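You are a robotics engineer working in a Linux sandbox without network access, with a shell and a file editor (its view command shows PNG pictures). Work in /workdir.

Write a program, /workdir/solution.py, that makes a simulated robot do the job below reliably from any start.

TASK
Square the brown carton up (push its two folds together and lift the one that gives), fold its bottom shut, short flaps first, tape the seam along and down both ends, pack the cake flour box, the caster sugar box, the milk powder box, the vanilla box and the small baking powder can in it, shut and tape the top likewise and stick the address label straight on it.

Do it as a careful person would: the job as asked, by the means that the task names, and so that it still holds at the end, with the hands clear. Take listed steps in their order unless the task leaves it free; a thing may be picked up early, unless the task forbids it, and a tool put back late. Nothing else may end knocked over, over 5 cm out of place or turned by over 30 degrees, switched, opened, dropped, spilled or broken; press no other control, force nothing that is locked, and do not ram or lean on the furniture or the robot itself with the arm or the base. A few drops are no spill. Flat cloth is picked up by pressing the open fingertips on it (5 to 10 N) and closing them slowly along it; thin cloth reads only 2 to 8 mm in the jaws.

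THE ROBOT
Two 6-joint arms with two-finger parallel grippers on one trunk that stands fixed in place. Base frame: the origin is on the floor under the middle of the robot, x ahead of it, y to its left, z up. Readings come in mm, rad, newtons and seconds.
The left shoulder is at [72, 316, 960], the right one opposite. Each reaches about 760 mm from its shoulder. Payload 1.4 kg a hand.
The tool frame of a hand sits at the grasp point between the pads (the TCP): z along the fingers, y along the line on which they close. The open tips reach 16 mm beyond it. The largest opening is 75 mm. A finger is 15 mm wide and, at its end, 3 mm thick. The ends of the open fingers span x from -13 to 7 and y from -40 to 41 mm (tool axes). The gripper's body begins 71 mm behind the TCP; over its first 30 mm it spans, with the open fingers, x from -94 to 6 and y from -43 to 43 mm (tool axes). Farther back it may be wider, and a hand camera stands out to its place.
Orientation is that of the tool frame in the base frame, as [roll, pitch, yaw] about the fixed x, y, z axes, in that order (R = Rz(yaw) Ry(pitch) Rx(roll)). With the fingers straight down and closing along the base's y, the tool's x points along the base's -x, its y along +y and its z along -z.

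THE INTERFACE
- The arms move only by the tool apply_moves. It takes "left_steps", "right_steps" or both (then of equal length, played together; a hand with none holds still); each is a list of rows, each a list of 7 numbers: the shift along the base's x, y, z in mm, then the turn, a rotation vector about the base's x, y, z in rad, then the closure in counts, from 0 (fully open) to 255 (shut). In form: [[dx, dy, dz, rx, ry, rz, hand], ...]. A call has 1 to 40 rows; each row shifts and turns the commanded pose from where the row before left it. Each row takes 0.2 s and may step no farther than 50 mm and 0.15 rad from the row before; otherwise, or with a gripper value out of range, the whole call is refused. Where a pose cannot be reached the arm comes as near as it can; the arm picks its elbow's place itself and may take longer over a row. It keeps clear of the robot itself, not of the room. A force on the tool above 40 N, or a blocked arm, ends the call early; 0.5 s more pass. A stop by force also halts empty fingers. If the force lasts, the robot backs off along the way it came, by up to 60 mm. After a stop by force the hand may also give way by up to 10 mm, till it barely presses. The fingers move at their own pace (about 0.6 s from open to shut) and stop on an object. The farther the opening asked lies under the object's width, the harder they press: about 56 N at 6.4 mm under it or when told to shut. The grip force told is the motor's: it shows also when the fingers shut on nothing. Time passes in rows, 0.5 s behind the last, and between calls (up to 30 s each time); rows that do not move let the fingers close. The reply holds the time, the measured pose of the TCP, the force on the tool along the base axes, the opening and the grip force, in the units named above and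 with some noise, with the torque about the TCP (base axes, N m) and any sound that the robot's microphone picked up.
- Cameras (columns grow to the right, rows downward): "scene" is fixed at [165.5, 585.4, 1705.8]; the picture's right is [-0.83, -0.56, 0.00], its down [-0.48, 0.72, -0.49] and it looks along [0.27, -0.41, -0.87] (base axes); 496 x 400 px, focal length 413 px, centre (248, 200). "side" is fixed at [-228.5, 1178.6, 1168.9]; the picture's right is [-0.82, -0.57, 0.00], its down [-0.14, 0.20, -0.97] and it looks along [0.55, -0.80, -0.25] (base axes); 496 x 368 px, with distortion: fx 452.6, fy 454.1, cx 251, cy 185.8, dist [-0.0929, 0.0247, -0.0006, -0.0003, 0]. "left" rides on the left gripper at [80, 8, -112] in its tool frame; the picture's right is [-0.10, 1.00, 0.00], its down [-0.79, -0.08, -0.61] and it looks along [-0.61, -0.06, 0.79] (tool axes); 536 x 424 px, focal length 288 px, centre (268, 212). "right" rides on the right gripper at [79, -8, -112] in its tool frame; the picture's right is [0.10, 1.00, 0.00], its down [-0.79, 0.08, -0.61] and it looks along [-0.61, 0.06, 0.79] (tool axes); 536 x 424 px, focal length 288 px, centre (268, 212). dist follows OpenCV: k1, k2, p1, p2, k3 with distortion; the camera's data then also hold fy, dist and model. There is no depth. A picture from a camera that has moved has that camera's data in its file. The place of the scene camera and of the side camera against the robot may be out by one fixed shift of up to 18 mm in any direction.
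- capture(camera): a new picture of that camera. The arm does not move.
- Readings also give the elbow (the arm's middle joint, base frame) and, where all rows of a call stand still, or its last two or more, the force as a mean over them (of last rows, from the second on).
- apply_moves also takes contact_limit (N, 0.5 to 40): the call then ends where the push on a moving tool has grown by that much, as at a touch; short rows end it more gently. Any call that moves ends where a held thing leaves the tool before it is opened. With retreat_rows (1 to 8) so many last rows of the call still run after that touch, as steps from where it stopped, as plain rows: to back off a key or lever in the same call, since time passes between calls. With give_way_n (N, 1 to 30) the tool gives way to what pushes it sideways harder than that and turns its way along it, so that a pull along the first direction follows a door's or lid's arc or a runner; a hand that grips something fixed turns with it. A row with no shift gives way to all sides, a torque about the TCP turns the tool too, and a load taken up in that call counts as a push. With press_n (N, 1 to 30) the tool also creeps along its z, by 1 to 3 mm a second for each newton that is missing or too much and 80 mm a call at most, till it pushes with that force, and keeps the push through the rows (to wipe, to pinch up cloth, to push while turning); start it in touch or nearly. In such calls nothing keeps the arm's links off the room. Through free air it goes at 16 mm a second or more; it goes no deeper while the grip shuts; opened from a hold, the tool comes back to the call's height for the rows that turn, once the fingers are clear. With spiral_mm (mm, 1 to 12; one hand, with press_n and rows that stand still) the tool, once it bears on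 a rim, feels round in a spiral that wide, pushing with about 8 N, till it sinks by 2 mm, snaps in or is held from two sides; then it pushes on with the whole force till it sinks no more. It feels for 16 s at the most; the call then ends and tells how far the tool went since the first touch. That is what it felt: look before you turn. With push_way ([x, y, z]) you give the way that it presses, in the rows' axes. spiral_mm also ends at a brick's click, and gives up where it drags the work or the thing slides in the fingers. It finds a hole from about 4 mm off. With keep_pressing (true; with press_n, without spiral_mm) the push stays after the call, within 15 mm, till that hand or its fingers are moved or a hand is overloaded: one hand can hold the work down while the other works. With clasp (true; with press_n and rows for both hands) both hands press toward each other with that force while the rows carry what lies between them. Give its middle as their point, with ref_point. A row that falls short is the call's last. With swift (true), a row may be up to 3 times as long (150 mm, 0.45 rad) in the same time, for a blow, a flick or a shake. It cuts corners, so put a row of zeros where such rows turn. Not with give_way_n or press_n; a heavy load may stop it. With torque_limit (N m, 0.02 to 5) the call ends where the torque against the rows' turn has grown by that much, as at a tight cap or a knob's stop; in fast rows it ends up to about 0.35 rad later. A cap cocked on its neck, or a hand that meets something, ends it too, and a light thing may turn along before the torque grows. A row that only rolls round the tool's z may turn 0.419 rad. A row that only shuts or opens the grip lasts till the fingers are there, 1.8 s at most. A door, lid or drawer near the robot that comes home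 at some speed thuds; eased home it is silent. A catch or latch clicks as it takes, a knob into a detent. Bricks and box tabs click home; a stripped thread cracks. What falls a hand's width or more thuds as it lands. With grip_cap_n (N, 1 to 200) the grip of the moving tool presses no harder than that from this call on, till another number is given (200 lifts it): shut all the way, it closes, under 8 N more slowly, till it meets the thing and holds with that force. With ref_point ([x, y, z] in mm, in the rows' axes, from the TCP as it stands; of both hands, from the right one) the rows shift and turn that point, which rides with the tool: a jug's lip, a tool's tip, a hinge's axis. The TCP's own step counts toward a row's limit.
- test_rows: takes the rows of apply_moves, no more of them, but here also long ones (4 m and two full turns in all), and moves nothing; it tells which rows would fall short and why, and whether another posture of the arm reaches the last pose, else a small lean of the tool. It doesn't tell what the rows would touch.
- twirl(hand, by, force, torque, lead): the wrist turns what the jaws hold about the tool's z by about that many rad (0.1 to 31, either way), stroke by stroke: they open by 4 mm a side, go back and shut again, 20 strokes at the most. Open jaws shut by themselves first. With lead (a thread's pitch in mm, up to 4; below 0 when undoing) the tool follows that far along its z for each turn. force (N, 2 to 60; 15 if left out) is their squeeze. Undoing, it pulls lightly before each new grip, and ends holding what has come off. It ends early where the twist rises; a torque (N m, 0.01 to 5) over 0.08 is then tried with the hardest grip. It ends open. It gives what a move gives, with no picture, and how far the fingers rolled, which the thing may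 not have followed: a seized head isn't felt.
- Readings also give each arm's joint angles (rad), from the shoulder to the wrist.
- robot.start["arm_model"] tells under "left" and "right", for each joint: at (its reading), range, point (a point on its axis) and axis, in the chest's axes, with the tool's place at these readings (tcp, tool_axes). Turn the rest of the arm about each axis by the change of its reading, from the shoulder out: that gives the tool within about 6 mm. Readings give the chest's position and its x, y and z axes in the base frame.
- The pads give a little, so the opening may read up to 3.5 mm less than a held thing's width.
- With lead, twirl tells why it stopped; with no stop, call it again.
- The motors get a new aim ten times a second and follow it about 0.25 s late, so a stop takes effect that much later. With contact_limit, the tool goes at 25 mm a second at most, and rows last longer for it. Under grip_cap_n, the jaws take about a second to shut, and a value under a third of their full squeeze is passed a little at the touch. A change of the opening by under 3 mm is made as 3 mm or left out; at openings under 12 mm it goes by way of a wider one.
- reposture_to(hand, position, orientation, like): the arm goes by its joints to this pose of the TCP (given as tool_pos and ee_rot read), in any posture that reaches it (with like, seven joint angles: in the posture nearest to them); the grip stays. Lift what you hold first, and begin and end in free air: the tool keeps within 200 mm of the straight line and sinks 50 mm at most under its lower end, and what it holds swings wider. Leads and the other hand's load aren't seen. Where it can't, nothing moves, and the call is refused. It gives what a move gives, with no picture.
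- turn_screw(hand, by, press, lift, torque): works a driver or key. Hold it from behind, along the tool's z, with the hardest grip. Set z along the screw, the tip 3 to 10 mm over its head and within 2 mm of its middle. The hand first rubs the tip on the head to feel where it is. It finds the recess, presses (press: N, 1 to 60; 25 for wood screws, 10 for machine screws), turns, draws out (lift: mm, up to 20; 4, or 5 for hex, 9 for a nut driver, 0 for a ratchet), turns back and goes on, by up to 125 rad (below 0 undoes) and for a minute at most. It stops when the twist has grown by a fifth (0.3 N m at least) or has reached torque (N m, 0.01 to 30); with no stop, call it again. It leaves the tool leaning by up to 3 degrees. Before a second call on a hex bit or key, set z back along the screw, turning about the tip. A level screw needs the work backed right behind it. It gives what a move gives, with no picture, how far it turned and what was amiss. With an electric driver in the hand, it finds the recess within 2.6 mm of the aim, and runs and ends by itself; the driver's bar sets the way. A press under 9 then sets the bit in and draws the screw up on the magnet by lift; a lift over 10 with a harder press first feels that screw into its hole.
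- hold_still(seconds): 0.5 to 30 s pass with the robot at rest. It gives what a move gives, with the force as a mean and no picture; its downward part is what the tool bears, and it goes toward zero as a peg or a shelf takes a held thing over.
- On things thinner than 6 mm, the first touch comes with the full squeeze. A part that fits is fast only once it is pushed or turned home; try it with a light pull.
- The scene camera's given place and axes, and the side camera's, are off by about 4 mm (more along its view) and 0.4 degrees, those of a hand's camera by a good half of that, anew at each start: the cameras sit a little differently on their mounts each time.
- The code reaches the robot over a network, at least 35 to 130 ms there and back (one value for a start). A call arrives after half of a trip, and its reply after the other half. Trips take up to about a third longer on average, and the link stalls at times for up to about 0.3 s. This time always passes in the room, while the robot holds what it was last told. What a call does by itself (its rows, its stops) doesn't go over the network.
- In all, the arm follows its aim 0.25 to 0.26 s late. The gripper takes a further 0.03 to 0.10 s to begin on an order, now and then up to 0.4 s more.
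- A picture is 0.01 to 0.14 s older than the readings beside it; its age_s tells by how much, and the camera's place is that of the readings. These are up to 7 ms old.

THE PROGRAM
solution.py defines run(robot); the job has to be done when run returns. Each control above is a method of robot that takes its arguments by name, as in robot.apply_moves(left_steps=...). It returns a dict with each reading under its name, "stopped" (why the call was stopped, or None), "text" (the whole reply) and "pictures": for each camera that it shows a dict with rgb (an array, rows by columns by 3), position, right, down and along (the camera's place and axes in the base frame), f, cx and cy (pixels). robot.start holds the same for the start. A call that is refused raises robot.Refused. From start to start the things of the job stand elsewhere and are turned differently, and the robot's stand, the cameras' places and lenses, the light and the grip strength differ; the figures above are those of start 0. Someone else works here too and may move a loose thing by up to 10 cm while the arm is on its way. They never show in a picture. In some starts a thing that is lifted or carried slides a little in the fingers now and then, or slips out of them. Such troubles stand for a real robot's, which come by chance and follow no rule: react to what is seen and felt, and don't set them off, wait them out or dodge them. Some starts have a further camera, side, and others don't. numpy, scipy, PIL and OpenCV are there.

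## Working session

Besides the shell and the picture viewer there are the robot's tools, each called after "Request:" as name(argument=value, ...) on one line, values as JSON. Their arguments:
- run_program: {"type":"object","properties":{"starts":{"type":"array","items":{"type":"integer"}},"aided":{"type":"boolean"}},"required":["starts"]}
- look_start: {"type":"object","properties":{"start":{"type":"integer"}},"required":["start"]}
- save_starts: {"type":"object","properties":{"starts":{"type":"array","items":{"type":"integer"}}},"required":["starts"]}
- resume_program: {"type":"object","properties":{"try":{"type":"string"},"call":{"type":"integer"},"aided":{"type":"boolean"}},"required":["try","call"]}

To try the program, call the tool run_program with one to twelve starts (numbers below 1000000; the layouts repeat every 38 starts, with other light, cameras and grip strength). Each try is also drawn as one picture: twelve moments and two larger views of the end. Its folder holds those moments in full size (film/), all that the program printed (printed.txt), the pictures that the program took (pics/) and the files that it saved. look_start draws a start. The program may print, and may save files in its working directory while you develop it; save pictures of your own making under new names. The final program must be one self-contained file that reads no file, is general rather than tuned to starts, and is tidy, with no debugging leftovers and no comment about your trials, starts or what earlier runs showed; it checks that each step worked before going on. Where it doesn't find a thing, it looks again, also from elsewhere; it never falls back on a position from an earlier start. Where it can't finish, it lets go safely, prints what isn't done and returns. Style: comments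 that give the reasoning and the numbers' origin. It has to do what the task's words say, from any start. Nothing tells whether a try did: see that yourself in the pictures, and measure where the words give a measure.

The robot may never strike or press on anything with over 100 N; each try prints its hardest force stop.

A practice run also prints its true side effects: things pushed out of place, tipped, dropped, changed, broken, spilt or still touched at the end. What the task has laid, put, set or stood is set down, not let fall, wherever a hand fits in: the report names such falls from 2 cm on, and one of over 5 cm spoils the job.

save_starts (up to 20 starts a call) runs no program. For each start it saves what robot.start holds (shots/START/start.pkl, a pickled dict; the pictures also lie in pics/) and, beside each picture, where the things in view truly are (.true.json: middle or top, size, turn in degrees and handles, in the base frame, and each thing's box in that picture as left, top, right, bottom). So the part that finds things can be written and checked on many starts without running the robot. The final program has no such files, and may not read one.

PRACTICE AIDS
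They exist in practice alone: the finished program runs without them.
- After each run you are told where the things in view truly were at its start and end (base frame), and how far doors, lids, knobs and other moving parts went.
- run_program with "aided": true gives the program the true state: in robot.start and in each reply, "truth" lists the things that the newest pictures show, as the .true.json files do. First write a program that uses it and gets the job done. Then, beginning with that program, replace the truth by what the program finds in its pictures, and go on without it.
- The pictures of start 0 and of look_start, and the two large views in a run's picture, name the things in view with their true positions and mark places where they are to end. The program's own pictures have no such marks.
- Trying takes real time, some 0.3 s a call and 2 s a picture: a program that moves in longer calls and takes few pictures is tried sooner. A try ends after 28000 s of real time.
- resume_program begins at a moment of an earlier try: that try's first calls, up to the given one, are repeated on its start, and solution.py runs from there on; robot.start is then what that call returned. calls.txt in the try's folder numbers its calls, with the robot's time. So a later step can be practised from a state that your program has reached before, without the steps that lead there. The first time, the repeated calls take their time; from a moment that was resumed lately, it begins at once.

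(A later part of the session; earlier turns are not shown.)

```bash
cd /workdir && cat src/b_room.py src/f_poses.py
```

```text
# ----------------------------------------------------------------------------------------------
# Keeping clear: the things are boxes, and an arm is a cloud of points and balls.
# ----------------------------------------------------------------------------------------------
TABLE = 740.0


class Box:
    def __init__(self, p, R, size):
        self.p, self.R, self.size = np.asarray(p, float), R, np.asarray(size, float)

    def corners(self):
        return self.p + (np.array(list(product((-0.5, 0.5), repeat=3))) * self.size) @ self.R.T


def gaps(balls, boxes):
    """The least distance from balls (x, y, z, radius) to each box; below zero they are inside."""
    axes = np.array([box.R for box in boxes])
    local = balls[:, :3] @ axes - np.einsum("bi,bij->bj", np.array([box.p for box in boxes]), axes)[:, None]
    over = np.abs(local) - np.array([box.size for box in boxes])[:, None] / 2
    return (np.linalg.norm(np.maximum(over, 0), axis=2) + np.minimum(over.max(2), 0) - balls[:, 3]).min(1)


def apartness(a, b):
    return (cdist(a[:, :3], b[:, :3]) - a[:, 3:] - b[:, 3]).min()


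def carried(balls, p, R):
    return np.column_stack([p + balls[:, :3] @ R.T, balls[:, 3]])


def rod(a, b, radius, count):
    return np.column_stack([np.linspace(a, b, count), np.full(count, radius)])


# The gripper in tool axes, as stated and as measured in the scene camera's pictures: a finger is a
# wedge from its 20 x 3 mm end to its 110 x 25 mm root; behind come rail, motor and camera.
FINGER = np.vstack([rod((x0, y0, 16), (x1, y1, -58), 0, 8) for y0, y1 in ((0, 0), (3, 25))
                    for x0, x1 in zip(np.linspace(-13, 7, 5), np.linspace(-107, 7, 5))])
HAND_BODY = np.vstack([rod((x, -33, -75), (x, 33, -75), 12, 5) for x in np.linspace(-88, -6, 5)]
                      + [rod((-44, 0, -110), (-44, 0, -170), 30, 3), rod((-83, 0, -98), (-83, 0, -98), 18, 1),
                         rod((0, 0, -122), (55, 0, -122), 8, 4), rod((82, -8, -123), (82, 8, -123), 21, 2)])


def arm_balls(hand, q, width, held=None):
    """The arm from the elbow on, with what it holds (balls in tool axes)."""
    p, R, points, axes = chain(hand, q)
    finger, normal = FINGER + [0, width / 2, 0, 0], -SIDE[hand] * axes[4]
    on_tool = [finger, finger * [1, -1, 1, 1], HAND_BODY] + ([] if held is None else [held])
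    knuckle = points[3] - 40 * normal
    return np.vstack([carried(np.vstack(on_tool), p, R), rod(points[4] - 70 * normal, points[4] - 40 * normal, 32, 2),
                      rod(knuckle - 14 * axes[3], knuckle + 14 * axes[3], 35, 2), rod(points[2], points[3], 30, 8)])


class Room:
    """The things round the arms, each a list of boxes under its name."""

    def __init__(self):
        # The robot's beam is taken 8 mm larger all round, as the robot keeps its arms that far from it.
        square = np.eye(3)
        self.things = {"table": [Box((700, 0, TABLE - 50), square, (1060, 1800, 100))],
                       "robot": [Box((34, 0, 830), square, (284, 856, 82)), Box((0, 0, 1300), square, (70, 70, 900))]}

    def boxes(self, but=()):
        return [box for name, boxes in self.things.items() if name not in but for box in boxes]

    def clearance(self, balls, others=None, but=()):
        least = gaps(balls, self.boxes(but)).min()
        if others is not None:
            least = min(least, apartness(balls, others))
        return least

    def route(self, arm, goal, others):
        """Postures that take an arm to a goal, with as wide a margin as can be had."""
        for margin, leeway in ((24, 2), (12, 5), (5, 10)):
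            way = self.way_with(margin, leeway, arm, goal, others)
            if way:
                return way
        raise Trouble(f"the {arm.hand} arm finds no free way to {np.round(goal[0])}")

    def way_with(self, margin, leeway, arm, goal, others):
        """Near an end that has less than the margin, what it has less the leeway will do.

        The shortest way over a net of postures is tried, and where it fails that link is struck out.
        """
        hand, width = arm.hand, max(arm.width, 75 * (1 - arm.grip / 255))

        def free(q):
            return self.clearance(arm_balls(hand, q, width, arm.held), others)

        ends = [joints_for(hand, *pose[:2])[0] for pose in (arm.aim, goal)]
        allowed = [(pose, free(q)) for pose, q in zip((arm.aim, goal), ends)]

        def fine(q):
            here = pose_at(hand, q)
            return free(q) >= min(margin, *(have - leeway + 0.2 * np.linalg.norm(here[0] - pose[0]) for pose, have in allowed))

        def steps(a, b):
            count = int(np.abs((b - a) * JOINT_LEVER).sum() / 22) + 1
            return [a + (b - a) * (k + 1) / count for k in range(count)]

        dice, nodes, verdicts = np.random.default_rng(0), list(ends), {}
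        for spread in (0, 0.12, 0.25, 0.4, 0.5):
            if spread:
                near = [joints_for(hand, p + far * way, R)[0] for p, R in (arm.aim[:2], goal[:2]) for far in (250 * spread, 500 * spread)
                        for way in (Z, -R[:, 2], unit(Z - R[:, 2]), SIDE[hand] * Y, unit(SIDE[hand] * Y - R[:, 2]), -X, X)]
                near += [ends[0] + dice.uniform(-0.1, 1.1) * (ends[1] - ends[0]) + dice.normal(0, spread, 6) for _ in range(50)]
                nodes += [q for q in np.clip(near, *(JOINT_RANGE + [0.06, -0.06]).T)
                          if joints_for(hand, *pose_at(hand, q))[1] > 0.03 and fine(q)]
            lengths = cdist(np.array(nodes) * JOINT_LEVER, np.array(nodes) * JOINT_LEVER) + 40
            for _ in range(120):
                for (i, j), good in verdicts.items():
                    lengths[i, j] *= good
                before = dijkstra(lengths, indices=0, return_predecessors=True)[1]
                if before[1] < 0:
                    break
                way = [1]
                while way[0] != 0:
                    way.insert(0, before[way[0]])
                for i, j in zip(way, way[1:]):
                    if (i, j) not in verdicts:
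                        between_them = steps(nodes[i], nodes[j])
                        verdicts[i, j] = verdicts[j, i] = all(map(fine, between_them[1::2] + between_them[::2]))
                    if not verdicts[i, j]:
                        break
                else:
                    return [nodes[i] for i in way]
        return None
# ----------------------------------------------------------------------------------------------
# How the hands meet the things. The angles keep the gripper's body and camera off the flaps.
# ----------------------------------------------------------------------------------------------
TIP = vec(-3, 0, 16)       # the middle of the shut fingers' end
TIP_CORNERS = np.array(list(product((-13, 7), (-3, 3), (16.0,))))
TOE = vec(7, 0, 16)        # the end of the fingers' straight side
SOLE = vec(-57, 0, -17)    # the middle of their sloping side, which is 110 mm long


def with_point(p, R, point=TIP):
    """The pose that puts a point of the tool at p."""
    return p - R @ point, R


def touching(p, normal, R):
    """The pose in which the shut fingers' foremost corner meets, at p, a face with this normal."""
    return with_point(p, R, TIP_CORNERS[np.argmin(TIP_CORNERS @ (normal @ R))])


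def shifted(pose, by):
    return pose[0] + by, pose[1]


def backed(pose, by):
    return shifted(pose, -by * pose[1][:, 2])


def leaning(hand, along, lean, tilt):
    """Fingers down and closing along a line, their tips leant inward along it and tilted away from the robot."""
    away = cross(along, Z)
    return rot(along, -tilt) @ rot(away, -SIDE[hand] * lean) @ pointing(0, azimuth(away))


def short_flap_push(carton, hand, angle, tilt, gap=0.0):
    """The fingertip on a short flap, 56 mm from the crease; the hand rights itself as it goes into the carton."""
    crease, way, normal = carton.flap(hand, angle)
    R = leaning(hand, carton.along, np.interp(angle, (-25, 0, 90, 150, 170), (42, 36, 24, 2, -4)), np.interp(angle, (45, 120), (tilt, 10)))
    return with_point(crease + 56 * way + (CARD + gap) * normal - 20 * carton.away, R, TIP - 3 * SIDE[hand] * Y)


def short_flap_splay(carton, hand, angle, tilt, gap=0.0):
    """The fingertip on a short flap's inner face."""
    crease, way, normal = carton.flap(hand, angle)
    R = leaning(hand, carton.along, np.interp(angle or 0, (-110, 0), (20, 2)), tilt)
    return touching(crease + 56 * way - gap * normal - 15 * (hand == RIGHT) * carton.away, -normal, R)


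def flap_pinch(carton, wall, angle, lean, aside, out, bend=0.0):
    """The left jaws round a long flap, aside of its middle and so far out from its crease, leant from its left end."""
    crease, way, normal = carton.flap(wall, angle)
    inward, along = -way * cosd(bend) - normal * sind(bend), carton.R[:, 0]
    return (crease + out * way + CARD / 2 * normal + aside * along,
            frame(inward * cosd(lean) - along * sind(lean), x=along * cosd(lean) + inward * sind(lean)))


def from_the_end(hand, along, lean):
    """Fingers closing across the seam, leant in from the hand's own end of it."""
    return frame(-Z * cosd(lean) - SIDE[hand] * along * sind(lean), x=SIDE[hand] * along)


def sole_down(p, toe_way, lean):
    """The sloping side laid level at p, the tips toward toe_way: a press 110 mm long."""
    return with_point(p, rot(toe_way, -lean) @ frame(toe_way * sind(37) - Z * cosd(37), x=toe_way), SOLE)


def astride(carton, height, lean):
    """The left fingertips to either side of the seam, 25 mm from its left end."""
    return with_point(carton.top + 85 * carton.along + height * Z, from_the_end(LEFT, carton.along, lean), TOE)


def holding(thing, hold):
    """The tool's pose when it has a thing there; hold is the thing's pose in tool axes."""
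    R = thing.R @ hold[1].T
    return thing.p - R @ hold[0], R


def hold_of(thing, pose):
    return pose[1].T @ (thing.p - pose[0]), pose[1].T @ thing.R


def gun_grasp(gun):
    """The handle taken close behind the roll, where the gun droops least, with the camera toward the roller."""
    return gun.p + gun.R @ vec(-42, HANDLE[1], -6), frame(-gun.R[:, 2], x=gun.R[:, 0])


def gun_pivot_grasp(gun, cant=0, tilt=10):
    """The handle taken the other way round, as the wrist's range allows it where the gun lies."""
    return gun.p + gun.R @ vec(-72, HANDLE[1], 0), gun.R @ rot(X, cant) @ pointing(tilt)


def gun_on(carton, along, height, rake, aside=0.0):
    """The gun with its roller's middle at this place over the seam; with a rake of 0 it points straight down."""
    ahead = -Z * cosd(rake) - carton.along * sind(rake)
    R = np.column_stack([ahead, cross(carton.R[:, 1], ahead), carton.R[:, 1]])
    return GUN.at(carton.top + along * carton.along + height * Z + aside * carton.away - R @ ROLLER, R)


def end_clasp(hand, p, along, gap, tilt):
    """A fingertip on an end wall, on the line through p."""
    s = SIDE[hand]
    return touching(p + s * (LONG / 2 + CARD + gap) * along, s * along, rot(Z, -s * 12) @ leaning(hand, along, 38, tilt))
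```

```bash
cd /workdir && cat src/g_job.py
```

```text
# ----------------------------------------------------------------------------------------------
# The job's footing: what is known of the things, where to look from, and where the work is easiest.
# ----------------------------------------------------------------------------------------------
CARTON, TAPE_GUN, ADDRESS, LABEL_FEEDER = "carton", "tape gun", "address label", "label feeder"
PARKED = {hand: (vec(330, 470 * s, 990), pointing(20, 10 * s)) for hand, s in SIDE.items()}
SURE = 0.45      # a merit above what chance gives
EASY = 10.0      # a margin (see Job.ease) that leaves nothing to wish for
ENOUGH = 3.0     # and one that will do
# Changes to a viewpoint that is out of reach: swing round the target, height (degrees), distance, roll.
VIEW_CHANGES = sorted(product((0, 15, -15, 35, -35), (45, 55, 35, 65), (0, -50, 60, -110), (0, 30, -30)),
                      key=lambda c: abs(c[0]) + abs(c[1] - 45) + abs(c[2]) / 5 + abs(c[3]) / 3)


class Work:
    """Key poses of a piece of work, as stages {hand: pose}, for each of its choices; earlier ones are preferred.

    A stage may name the carton as it then stands, for the hands' bodies to clear. touches names what the fingers may touch.
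    """

    def __init__(self, stages, *choices, touches=(), width=8.0, enough=EASY):
        self.stages, self.choices = stages, list(product(*choices))
        self.touches, self.width, self.enough = touches, width, enough


class Job(Robot):
    def __init__(self, link):
        super().__init__(link)
        self.things = {}
        self.table_edge = None
        self.gun_home = None     # where the tape gun lay at first
        self.gun_rest = None     # and where it lies between the strips
        self.packed = []
        self.doubted = None      # the thing that the last close look did not bear out
        self.hold = None         # the pose, in tool axes, of the gun or the label in the right hand

    carton = property(lambda self: self.things[CARTON])

    def note(self, name, thing):
        self.things[name], self.room.things[name] = thing, thing.boxes()

    def forget(self, name):
        del self.room.things[name]
        return self.things.pop(name)

    def viewpoint(self, hand, target, swing, far, others):
        """A free pose that has the target 20 degrees off the fingers, in the middle of the picture's clear part."""
        bearing = azimuth(vec(60, 300 * SIDE[hand], 0) - target) + 14 + swing
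        for more_swing, height, farther, roll in VIEW_CHANGES:
            way = rot(Z, bearing + more_swing) @ vec(cosd(height), 0, sind(height))
            pose = with_point(target + (far + farther) * way, frame(-way, x=-Z) @ rot(Z, roll) @ rot(Y, 20), vec(80, 8 * SIDE[hand], -112))
            if self.arm[hand].room(pose) > 0.08 and self.room.clearance(arm_balls(hand, joints_for(hand, *pose)[0], 0), others) > 35:
                return pose
        raise Trouble(f"the {hand} camera finds no place to look from")

    def pictures(self, target, hands, swing=0.0, far=400.0):
        goals = {hand: PARKED[hand] for hand in SIDE if self.arm[hand].held is None}
        others = None
        for hand in hands:
            goals[hand] = self.viewpoint(hand, target, swing, far, others)
            others = self.arm[hand].balls(joints_for(hand, *goals[hand])[0])
        self.travel(goals)
        # Shut jaws hide the least; they are shut only here, where nothing can get between them.
        self.grip({hand: SHUT for hand in hands}, wait=4 if any(self.arm[hand].width > 3 for hand in hands) else 1)
        return [self.look(hand) for hand in hands]

    def locate(self, name, *guesses, hands=SIDE):
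        """Find a thing where it is expected; failing that, in any of the guessed states round there, from more sides."""
        guesses = guesses or (self.things[name],)
        self.note(name, guesses[0])
        hands, others, views = [hand for hand in hands if self.arm[hand].held is None], bulk_of(self.things, name), []
        for swing, far in ((0, 400), (-35, 480), (35, 480)):
            views += self.pictures(guesses[0].p + 20 * Z, hands, swing, far)
            thing, sure = found(guesses[0], views, others, grid(36, 36, 6), range(-12, 13, 3))
            if sure < SURE:
                thing, sure = max((found(guess, views, others, grid(130, 130, 8), range(-48, 49, 4)) for guess in guesses),
                                  key=lambda fit: fit[1])
            if sure >= SURE:
                self.note(name, thing)
                return thing
        raise Trouble(f"the {name} is not to be seen")

    def confirm(self, name, *hands):
        """A last look from close by: someone may have moved the thing while the hands were on their way.

        Such a look shows little, so it is not repeated if one from afar has since found the thing at the same place.
        """
        thing, others, doubted = self.things[name], bulk_of(self.things, name), self.doubted
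        self.doubted = None
        if doubted is None or distance(doubted.pose, thing.pose) > 12:
            if merit(*fitted(thing, (2, 2, 2, 0, 0, 1), [self.look(hand) for hand in hands], others), others) < 0.33:
                self.doubted = thing
                raise Trouble(f"the {name} is not where it was")

    def approach(self, goals, name=CARTON, still=()):
        """Go to the poses from which a step begins; an idle hand keeps out of the way."""
        self.travel({**PARKED, **goals})
        hands = [hand for hand in goals if hand not in still]
        self.settle(*hands, tries=2)
        self.confirm(name, *hands)

    def ease(self, stages, touches=(), width=8.0, floor=-np.inf):
        """The least margin at these stages: in mm to the things, and in hundredths of a radian to the joints' ends."""
        postures = [{hand: joints_for(hand, *stage[hand][:2], self.arm[hand].offset) for hand in SIDE if hand in stage} for stage in stages]
        least, boxes = min(100 * room for posture in postures for _, room in posture.values()), self.room.boxes((CARTON, *touches))
        for stage, posture in zip(stages, postures):
            if least <= floor:
                break
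            arms = [arm_balls(hand, q, width) for hand, (q, _) in posture.items()]
            balls = np.vstack(arms)
            least = min(least, gaps(balls, boxes).min())
            if len(arms) == 2:
                least = min(least, apartness(*arms) - 20)    # the robot itself keeps its arms some 20 mm apart
            if CARTON in stage:
                # The balls enclose the bodies generously, and a flap gives way.
                least = min(least, gaps(balls[balls[:, 3] > 0], stage[CARTON].boxes()).min() + 8)
        return least

    def best_choice(self, work, thing, floor=-np.inf):
        best = floor, work.choices[0]
        for choice in work.choices:
            ease = self.ease(work.stages(thing, *choice), work.touches, work.width, best[0])
            best = max(best, (ease, choice), key=lambda pair: pair[0])
            if ease >= work.enough:
                break
        return best

    def choose(self, work, thing=None):
        ease, choice = self.best_choice(work, thing or self.carton)
        if ease < -ENOUGH:
            raise Trouble("the hands have no room for the next step")
        return choice

    def suits(self, works, carton):
        return all(self.best_choice(work, carton, 0)[0] >= ENOUGH for work in works)

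    def best_place(self, works, places):
        """Of (carton, cost) pairs, the carton that leaves these works the widest margins; None if none will do."""
        best, chosen = np.exp(ENOUGH / 4), None
        for carton, cost in sorted(places, key=lambda place: place[1]):
            for work in works:
                if cost < best:
                    cost += np.exp(-min(self.best_choice(work, carton, -4 * np.log(best - cost))[0], 2 * EASY) / 4)
            if cost < best - 1e-6:
                best, chosen = cost, carton
        return chosen

    def standing_place(self, works, later, carton, headings=range(95, 131, 5)):
        """The best place for these works, and if it can be for the later ones too.

        The erect carton is to stand all on the table, with room to turn: its corners lie 138 mm out.
        """
        places = []
        for x, y in product(range(370, 491, 12), range(-100, 181, 20)):
            gap = self.room.clearance(np.array([[x, y, TABLE + 4, 138]]), but=(CARTON, "table"))
            for heading in headings:
                inside = x - LONG / 2 * abs(cosd(heading)) - WIDE / 2 * sind(heading) - self.table_edge
                way = np.linalg.norm(carton.p[:2] - (x, y)) + 2 * abs(heading - azimuth(carton.along))
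                places.append((carton.put(x, y, heading), np.exp(-gap / 8) + np.exp(-(inside + 15) / 8) + way / 3000))
        place = self.best_place([*later, *works], places) or self.best_place(works, places)
        require(place, "there is no place on the table where the arms can do the next step")
        return place

    def withdraw(self):
        """Let go of any flap, and back off whichever way is the freest."""
        self.relax()
        for hand, arm in self.arm.items():
            if self.room.clearance(arm.balls()) < 25:
                if arm.held is None:
                    self.grip({hand: jaws(arm.width + 20 * (arm.grip == SHUT and arm.width > 1))})
                back = -arm.aim[1][:, 2]
                ways = [shifted(arm.aim, far * unit(way)) for far in (70, 40, 15) for way in (back, back + Z, Z)]
                self.lead(hand, max(ways, key=lambda pose: min(self.room.clearance(arm.balls(joints_for(hand, *pose)[0])),
                                                               1000 * arm.room(pose))), speed=60)

    def attempt(self, what, step, look_again=None, done=lambda: False, tries=3):
        """Do a step, which raises Trouble unless it sees its result; after trouble, back off, look and try again.

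        Unless told otherwise, it is the carton that is looked for.
        """
        for _ in range(tries):
            try:
                return step()
            except Trouble as trouble:
                print(f"While trying to {what}: {trouble}.")
                self.withdraw()
                (look_again or (lambda: self.locate(CARTON)))()
                if done():
                    return None
        raise Trouble(f"could not {what}")


def look_round(job):
    """Calibrate the arms, and find all things on the table."""
    calibration = survey(job)
    seen_by = {hand: [view for view in calibration.views if view.hand == hand] for hand in SIDE}
    middle = [view for view in calibration.views if abs(view.p[1]) < 260]

    heights = {}

    def search(name, thing, views, shifts, turns, least=SURE):
        views, others, heights[name] = list(views), bulk_of(job.things, name), thing.p[2]
        for swing in (0, -40, 40, None):
            guess, sure = found(thing, views, others, shifts, turns)
            if sure >= least:
                return job.note(name, guess)
            require(swing is not None, f"the {name} is not to be seen")
            views += job.pictures(guess.p if swing else thing.p, [LEFT if thing.p[1] > 0 else RIGHT], swing, 480)

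    search("leaflet", LEAFLET, middle, grid(160, 180, 8), range(-27, 28, 3))
    search(CARTON, flat_carton(), middle, grid(160, 200, 8), range(-36, 37, 3))
    search("board", BOARD, seen_by[RIGHT], grid(130, 130, 8), range(-24, 25, 3), 0.38)
    for name in (FLOUR, SUGAR, MILK, VANILLA):
        search(name, GOODS[name], seen_by[LEFT], grid(260, 260, 8), range(0, 180, 10))
    calibration.refine(job.things, heights)
    for arm in job.arm.values():
        arm.aim = arm.pose()
    for name, thing in job.things.items():
        job.note(name, thing)
    search(CAN, GOODS[CAN], seen_by[LEFT], grid(260, 260, 4), [0])
    search("tray", TRAY, seen_by[LEFT], grid(170, 170, 8), range(0, 180, 4))
    board = job.things["board"]
    for name, thing in ((TAPE_GUN, GUN), (ADDRESS, LABEL), (LABEL_FEEDER, FEEDER)):
        search(name, thing.at(vec(*board.p[:2], thing.p[2]), board.R), seen_by[RIGHT], grid(130, 130, 6), range(-12, 13, 3))
    job.gun_home = job.things[TAPE_GUN]

    # The table reaches at least as far as the things on it do, but for a corner that may overhang.
    nearest = min(box.corners()[:, 0].min() for name in (CARTON, "board", "tray") for box in job.things[name].boxes()) + 20
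    views = job.pictures(vec(nearest - 50, 0, TABLE), [LEFT], -70, 460) + job.pictures(vec(nearest - 50, 0, TABLE), [RIGHT], 42, 460)
    edge, sure = found(TABLE_EDGE.at(vec(nearest - 70, 0, TABLE), np.eye(3)), views, bulk_of(job.things, None), grid(80, 0, 4), (-2, 0, 2))
    job.table_edge = edge.p[0] if sure >= SURE else nearest
```

```bash
cd /workdir && cat src/d_carton.py src/e_things.py src/i_shut.py
```

```text
# ----------------------------------------------------------------------------------------------
# The carton: four walls round a parallelogram, and eight flaps. Sizes as measured in pictures.
# ----------------------------------------------------------------------------------------------
LONG, WIDE, HIGH, FLAP, CARD = 220.0, 150.0, 101.0, 75.0, 3.5
UP, DOWN = 1, -1
NEAR, FAR = "near", "far"
WALLS = (LEFT, RIGHT, NEAR, FAR)
OUTWARD = {LEFT: 1, RIGHT: -1, NEAR: 1, FAR: -1}
OPPOSITE = {**OTHER, NEAR: FAR, FAR: NEAR}
FLAPS = list(product((UP, DOWN), WALLS))


class Carton(Thing):
    """Middle p, and axes R: along the seam to the left, toward the robot, and up to the end being worked on.

    skew is the angle by which the end walls have risen from flat (90 degrees: square), and flaps
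    holds how far each (end, wall) flap is folded in (90 degrees: shut). taped names the ends that are.
    """

    def __init__(self, p, R, skew=90.0):
        self.p, self.R, self.skew, self.flaps, self.taped = p, R, skew, dict.fromkeys(FLAPS, 0.0), ()

    along = property(lambda self: unit(self.R[:, 0] * [1, 1, 0]))
    away = property(lambda self: cross(self.along, Z))
    stands = property(lambda self: abs(self.R[2, 2]) > 0.5)
    # Short flaps that are folded in keep the walls square; without them the carton shears at a touch.
    firm = property(lambda self: any(min(self.flaps[end, hand] for hand in SIDE) > 45 for end in (UP, DOWN)))
    top = property(lambda self: self.p + (HIGH / 2 + CARD) * Z)

    def changed(self, by):
        """As for any thing; further figures change the skew and then the flaps' angles."""
        by = np.pad(by, (0, 15 - len(by)))
        return super().changed(by).but(skew=self.skew + by[6], flaps={key: self.flaps[key] + more for key, more in zip(FLAPS, by[7:])})

    def folded(self, **angles):
        """With the named upper flaps at these angles."""
        return self.but(flaps={**self.flaps, **{(UP, wall): angle for wall, angle in angles.items()}})

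    def put(self, x, y, heading):
        """Slid to this place, with the seam at this azimuth."""
        return self.at(vec(x, y, self.p[2]), rot(Z, heading - azimuth(self.along)) @ self.R)

    def resting(self, gap=0.0):
        """Raised or lowered till its lowest corner is this far over the table."""
        return self.at(self.p + (TABLE + gap - min(box.corners()[:, 2].min() for box in self.boxes())) * Z, self.R)

    def ends_swapped(self):
        """The same carton, with its sides named as after half a turn about the upright."""
        return self.but(R=self.R * [-1, -1, 1], flaps={(end, wall): self.flaps[end, OPPOSITE[wall]] for end, wall in FLAPS})

    def faces_swapped(self):
        """The same carton, with its sides named as after half a turn about the seam."""
        return self.but(R=self.R * [1, -1, -1], skew=180 - self.skew, taped=tuple(-end for end in self.taped),
                        flaps={(end, wall): self.flaps[-end, wall if wall in SIDE else OPPOSITE[wall]] for end, wall in FLAPS})

    def wall(self, name):
        """The middle of a wall's inner face, its outward normal, its direction and its width."""
        (along, toward, up), s = self.R.T, OUTWARD[name]
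        across = toward * sind(self.skew) + along * cosd(self.skew)
        if name in SIDE:
            return self.p + s * LONG / 2 * along, s * cross(across, up), across, WIDE
        return self.p + s * WIDE / 2 * across, s * toward, along, LONG

    def flap(self, wall, angle=None, end=UP):
        """The middle of a flap's crease, the way from there to its free edge, and its outward normal."""
        angle = self.flaps[end, wall] if angle is None else angle
        (middle, out, _, _), up = self.wall(wall), end * self.R[:, 2]
        # The short flaps' creases lie one card's thickness farther in, so that the long ones shut over them.
        crease = middle + (HIGH / 2 - CARD * (wall in SIDE)) * up
        return crease, up * cosd(angle) - out * sind(angle), out * cosd(angle) + up * sind(angle)

    def boxes(self):
        """The flaps in the order of FLAPS, then the walls."""
        panels = []
        for end, wall in FLAPS:
            crease, way, normal = self.flap(wall, end=end)
            width = WIDE - 2 * CARD if wall in SIDE else LONG
            panels.append(Box(crease + FLAP / 2 * way + CARD / 2 * normal, frame(way, y=normal), (width, CARD, FLAP)))
        for middle, out, _, width in map(self.wall, WALLS):
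            panels.append(Box(middle + CARD / 2 * out, frame(self.R[:, 2], y=out), (width, CARD, HIGH)))
        return panels

    solids = boxes

    def edges(self):
        return box_edges(self.boxes())

    def variants(self):
        return [self.but(skew=self.skew + more) for more in ((0, -8, 8, -16, 16) if self.stands and not self.firm else (0,))]

    def matched(self, views, others):
        if not self.stands:
            return fitted(self, (10, 10, 2 + 4 * abs(sind(2 * self.skew)), 0, 0, 6, 0.1 * (self.skew - 2)), views, others)
        return fitted(self, (8, 8, 2, 0, 0, 4, 5), views, others, (4, 3, 2, 1.5))

    def refined(self, views, corrected, others):
        """The card's two faces give twin edges, so the fit is also begun 6 mm off. Flaps spring back by
        amounts that differ, so each loose upper one is tried at all angles, with a bonus for the expected one."""
        if not self.stands:
            return self, corrected
        starts = (self.changed(np.r_[6 * way, 0, 0, 0]) for way in (self.along, self.away, -self.along, -self.away))
        carton, corrected = max([(self, corrected), *(start.matched(views, others) for start in starts)], key=lambda fit: merit(*fit, others))
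        for k, wall in enumerate(() if UP in self.taped else WALLS):
            def score(angle):
                total, seen = support(carton.folded(**{wall: angle}), corrected, others, range(12 * k, 12 * k + 12), 2.0)
                return total - 0.33 * seen + 8 * (abs(angle - self.flaps[UP, wall]) < 12)
            carton = carton.folded(**{wall: max(np.arange(-44, 105, 4.0), key=score)})
        flaps = [(4 if end == UP else 2) * (end not in self.taped) for end, _ in FLAPS]
        return fitted(carton, (5, 5, 2, 0.7, 0.7, 3, 4, *flaps), views, others, (3, 2, 2, 1.5, 1.2, 1))
# ----------------------------------------------------------------------------------------------
# The other things, with sizes as measured in pictures. All start at the middle of where they may be.
# ----------------------------------------------------------------------------------------------
TRAY_FLOOR, BOARD_TOP = TABLE + 4, TABLE + 8
FLOUR, SUGAR, MILK, VANILLA, CAN = "cake flour box", "caster sugar box", "milk powder box", "vanilla box", "baking powder can"


def block(middle, *size):
    return Box(middle, np.eye(3), size)


def packet(hue, *size):
    """A box on the tray. Its faces bear white labels, so its colour shows near their rims."""
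    rim = np.array([(x, y, 0.5) for x, y in product((-0.46, -0.2, 0.2, 0.46), (-0.43, 0.43))]) * size
    return Thing((450, 420, TRAY_FLOOR + size[2] / 2), [block(0 * Z, *size)], paint=(hue, 0.15, rim))


GOODS = {FLOUR: packet(219, 110, 55, 40), SUGAR: packet(341, 90, 50, 35), MILK: packet(135, 70, 45, 30),
         VANILLA: packet(274, 75, 30, 28),
         # Of the can, the borders of the orange on its lid and side show best.
         CAN: Thing((450, 420, TRAY_FLOOR + 20), (), [(20 * Z, 20.5, 1), (13 * Z, 24.6, -1), (-16 * Z, 24.6, -1)],
                    [block(0 * Z, 50, 50, 40)], (28, 0.42, np.array(list(product((-10, 10), (-10, 10), (-5, 10))))))}
TRAY = Thing((430, 390, TABLE + 6), [block(0 * Z, 220, 320, 12)])
BOARD = Thing((470, -390, TABLE + 4), [block(0 * Z, 340, 280, 8)])
LEAFLET = Thing((660, 60, TABLE), [Box(rot(Y, 30) @ vec(1, 0, 148.5), rot(Y, 30), (2, 420, 297))],
                bulk=[Box(rot(Y, 30) @ vec(20, 0, 148.5), rot(Y, 30), (40, 420, 297))])
TABLE_EDGE = Thing((290, 0, TABLE), [block(0 * Z, 0.2, 900, 0.2)])
FEEDER = Thing((420, -450, BOARD_TOP + 37), [block(0 * Z, 107, 119, 73)])
LABEL_LENGTH, LABEL_WIDTH = 114.0, 76.0
# Its glaring white looks larger than it is, and so nearer: the label's height is not left to the fit.
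LABEL = Thing((390, -450, BOARD_TOP + 75), [block(0 * Z, LABEL_LENGTH, LABEL_WIDTH, 0.4)]).but(spread=(10, 10, 0, 0, 0, 6))
# The tape gun lies on its side: x from the handle to the roller, z up. Tape runs from the roll over the roller.
ROLL, ROLLER, HANDLE = vec(35.5, 9.3, 0), vec(142, -50, 0), vec(-87.5, -17, 0)
GUN = Thing((480, -300, BOARD_TOP + 29), [block(HANDLE, 127, 21, 28)],
            [(ROLL + 23.7 * Z, 53, 1), (ROLL + 23.7 * Z, 37.4, 1), (ROLLER + 24 * Z, 12, 1)],
            [block(HANDLE, 127, 22, 28), block(ROLL, 100, 100, 58), block(vec(115, -38, 0), 78, 48, 56)],
            (0, 0.3, np.array([ROLL + vec(x, y, 24) for x, y in product((-18, 18), repeat=2)]
                              + [HANDLE + vec(x, 0, 10) for x in (-50, -17, 17, 50)])))


def flat_carton():
    """The carton as it comes: bottom flaps toward the robot, the end walls risen by 2 degrees."""
    return Carton(vec(450, 20, TABLE + CARD + WIDE / 2 * sind(2)), np.column_stack([Y, -Z, -X]), 2.0)


def bulk_of(things, but):
    return [box for name, thing in things.items() if name != but for box in thing.boxes()]
# ----------------------------------------------------------------------------------------------
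# Folding an end shut. Each flap is creased beyond its place and held, since it springs back.
# ----------------------------------------------------------------------------------------------
SHORT_TILTS = {LEFT: (22, 10, 34), RIGHT: (26, 36, 46)}
SHORT_FLAP = {hand: Work(lambda carton, tilt, hand=hand: [{hand: short_flap_push(carton, hand, angle, tilt)} for angle in (-10, 45, 90, 120, 160)],
                         SHORT_TILTS[hand]) for hand in SIDE}
FLAT_ENOUGH = 84    # a long flap jams against the side of a short one that stands up more than this


def fold_short_flaps(job, deep):
    """Both at once, so that the pushes cancel and the light carton stays where it is."""
    arrange(job, SHORT_FLAP.values(), shutting(job))
    carton = job.carton
    tilts = {hand: job.choose(SHORT_FLAP[hand])[0] for hand in SIDE}

    def stage(angles, gap=0.0):
        return {hand: short_flap_push(carton, hand, angle, tilts[hand], gap) for hand, angle in zip(SIDE, np.broadcast_to(angles, 2))}

    first = [carton.flaps[UP, hand] for hand in SIDE]
    for arm in job.arm.values():
        arm.grip = SHUT
    job.approach(stage(first, 22))
    job.lead_both(*map(stage, np.linspace(first, [deep, deep], 10)), speed=90, wait=2)
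    job.pause(CREEP)
    rest = 0.55 * deep
    job.lead_both(*map(stage, np.linspace(deep, rest - 10, 5)[1:]), stage(rest - 10, 30), speed=90)
    carton = job.locate(CARTON, carton.folded(left=rest, right=rest))
    require(min(carton.flaps[UP, hand] for hand in SIDE) > 52, "a short flap is not folded")


def end_pinch(carton, wall, angle):
    """The left jaws round a long flap's end: turned about the seam, they bend it without pushing the carton."""
    return flap_pinch(carton, wall, angle, 76 if wall == NEAR else 79, 98, 55)


# The far flap cannot go as far as the near one, for the hand would meet that.
CREASED_TO = {NEAR: (74, 70, 66), FAR: (54, 50, 46)}


def creasing(wall):
    def stages(carton, most):
        first = carton.flaps[UP, wall]
        return [{LEFT: backed(end_pinch(carton, wall, angle), by)}
                for angle, by in ((first, 50), (first, 0), (0.6 * most, 50), (0.5 * most, 0), (most, 0))]

    return Work(stages, CREASED_TO[wall])


CREASE = {wall: creasing(wall) for wall in (NEAR, FAR)}


def short_flap_hold(carton, twist, lean, height):
    """The right hand's sloping side across both short flaps, out of the near flap's way."""
    return sole_down(carton.top + 31 * carton.away + height * Z, rot(Z, twist) @ carton.away, lean)


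HOLD_SHORT_FLAPS = Work(lambda carton, lean, twist: [{RIGHT: short_flap_hold(carton, twist, lean, height)} for height in (-6, 80)],
                        (10, 15), (88, 80, 96))


def crease(job, wall):
    flaps = job.carton.flaps
    # Over the goods the short flaps cannot be creased enough to stay down: the right hand holds them.
    hold = max(flaps[UP, NEAR], flaps[UP, FAR]) < 20 and min(flaps[UP, hand] for hand in SIDE) < FLAT_ENOUGH
    arrange(job, [CREASE[wall]] + [HOLD_SHORT_FLAPS] * int(hold), [CREASE[FAR], FLATTEN, *TAPING])
    carton, arm, (most,) = job.carton, job.arm[LEFT], job.choose(CREASE[wall])
    first, rest = carton.flaps[UP, wall], 0.58 * most
    goals = {LEFT: backed(end_pinch(carton, wall, first), 48)}
    if hold:
        lean, twist = job.choose(HOLD_SHORT_FLAPS)
        job.arm[RIGHT].grip, job.arm[RIGHT].touch = SHUT, SOLE
        job.approach({RIGHT: short_flap_hold(carton, twist, lean, 62)})
        job.lead(RIGHT, short_flap_hold(carton, twist, lean, 35), (*short_flap_hold(carton, twist, lean, -6), -4 * Z), speed=60, wait=1)
        job.note(CARTON, carton.folded(left=90, right=90))
        goals[RIGHT] = job.arm[RIGHT].aim
    arm.grip, arm.touch = jaws(32), 0 * Z
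    job.approach(goals, still=(RIGHT,))
    job.lead(LEFT, end_pinch(carton, wall, first), speed=70, wait=1)
    job.grip({LEFT: SHUT}, wait=5)
    require(1 < arm.width < 6, "the fingers missed the flap")
    # Pressing down with 5 N keeps the carton on the table.
    angles = np.linspace(first, most, 9)
    job.lead(LEFT, *((*end_pinch(carton, wall, angle), -5 * Z) for angle in angles[:5]), speed=60, wait=int(hold))
    if hold:
        job.lead(RIGHT, (*short_flap_hold(carton, twist, lean, 10), 0 * Z), short_flap_hold(carton, twist, lean, 80), speed=100)
        job.travel({RIGHT: PARKED[RIGHT]})
    job.lead(LEFT, *(end_pinch(carton, wall, angle) for angle in angles[5:]), speed=60, wait=1)
    job.pause(CREEP / 2)
    job.lead(LEFT, end_pinch(carton, wall, (most + rest) / 2), (*end_pinch(carton, wall, rest), 0 * Z), speed=70)
    job.grip({LEFT: jaws(30)}, wait=3)
    job.lead(LEFT, backed(end_pinch(carton, wall, rest), 50))
    job.locate(CARTON, job.carton.folded(**{wall: 0.5 * most}))
    require(creased(job.carton, wall), "the flap did not keep its crease")


def creased(carton, wall):
    return carton.flaps[UP, wall] > (28 if wall == NEAR else 16)


def long_flap_press(carton, twist, height, aside=0.0):
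    """The left hand's sloping side across the edges of both long flaps."""
    return sole_down(carton.top + 55 * carton.along + aside * carton.away + height * Z, rot(Z, twist) @ carton.away, 15)


FLATTEN = Work(lambda carton, twist: [{LEFT: long_flap_press(carton, twist, height)} for height in (0, 90)], (15, 5, 25))


def flatten(job):
    """Press both long flaps right down, so that they spring back no farther than the jaws can span."""
    arrange(job, [FLATTEN], TAPING)
    carton, arm, (twist,) = job.carton, job.arm[LEFT], job.choose(FLATTEN)
    near, far = carton.flaps[UP, NEAR], carton.flaps[UP, FAR]
    first, second = FLAP * cosd(min(near, far)), FLAP * cosd(max(near, far))
    # The hand follows the arc of the edge that it meets first; else friction would drag the carton along.
    aside = FLAP * (sind(near) - sind(far))
    arm.grip, arm.touch = SHUT, SOLE
    job.approach({LEFT: long_flap_press(carton, twist, first + 22, aside)})
    job.lead(LEFT, (*long_flap_press(carton, twist, first - 6, aside), -Z), speed=40, wait=1)
    job.lead(LEFT, *((*long_flap_press(carton, twist, height), -force * Z)
                     for height, force in ((second - 8, 8), (min(36, second - 16), 13), (0, 13))), speed=25, wait=1)
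    job.pause(CREEP)
    job.lead(LEFT, *((*long_flap_press(carton, twist, height), -force * Z) for height, force in ((25, 3), (45, 0), (75, 0))), speed=70)
    job.locate(CARTON, carton.folded(near=50, far=50, left=88, right=88))
    require(flattened(job.carton), "the long flaps stand up too far")


def flattened(carton):
    return min(carton.flaps[UP, NEAR], carton.flaps[UP, FAR]) > 41


def shutting(job):
    """All that is done to an end, for which one place is best."""
    return [*SHORT_FLAP.values(), *CREASE.values(), FLATTEN, *TAPING] + [HOLD_SHORT_FLAPS] * bool(job.packed)


def fold_shut(job, deep):
    """Short flaps first, bent in to deep degrees, then the long ones."""
    job.attempt("fold the short flaps", lambda: fold_short_flaps(job, deep))
    for wall in (NEAR, FAR):
        job.attempt("fold a long flap", lambda: crease(job, wall), done=lambda: creased(job.carton, wall))
    job.attempt("press the long flaps down", lambda: flatten(job), done=lambda: flattened(job.carton))
```

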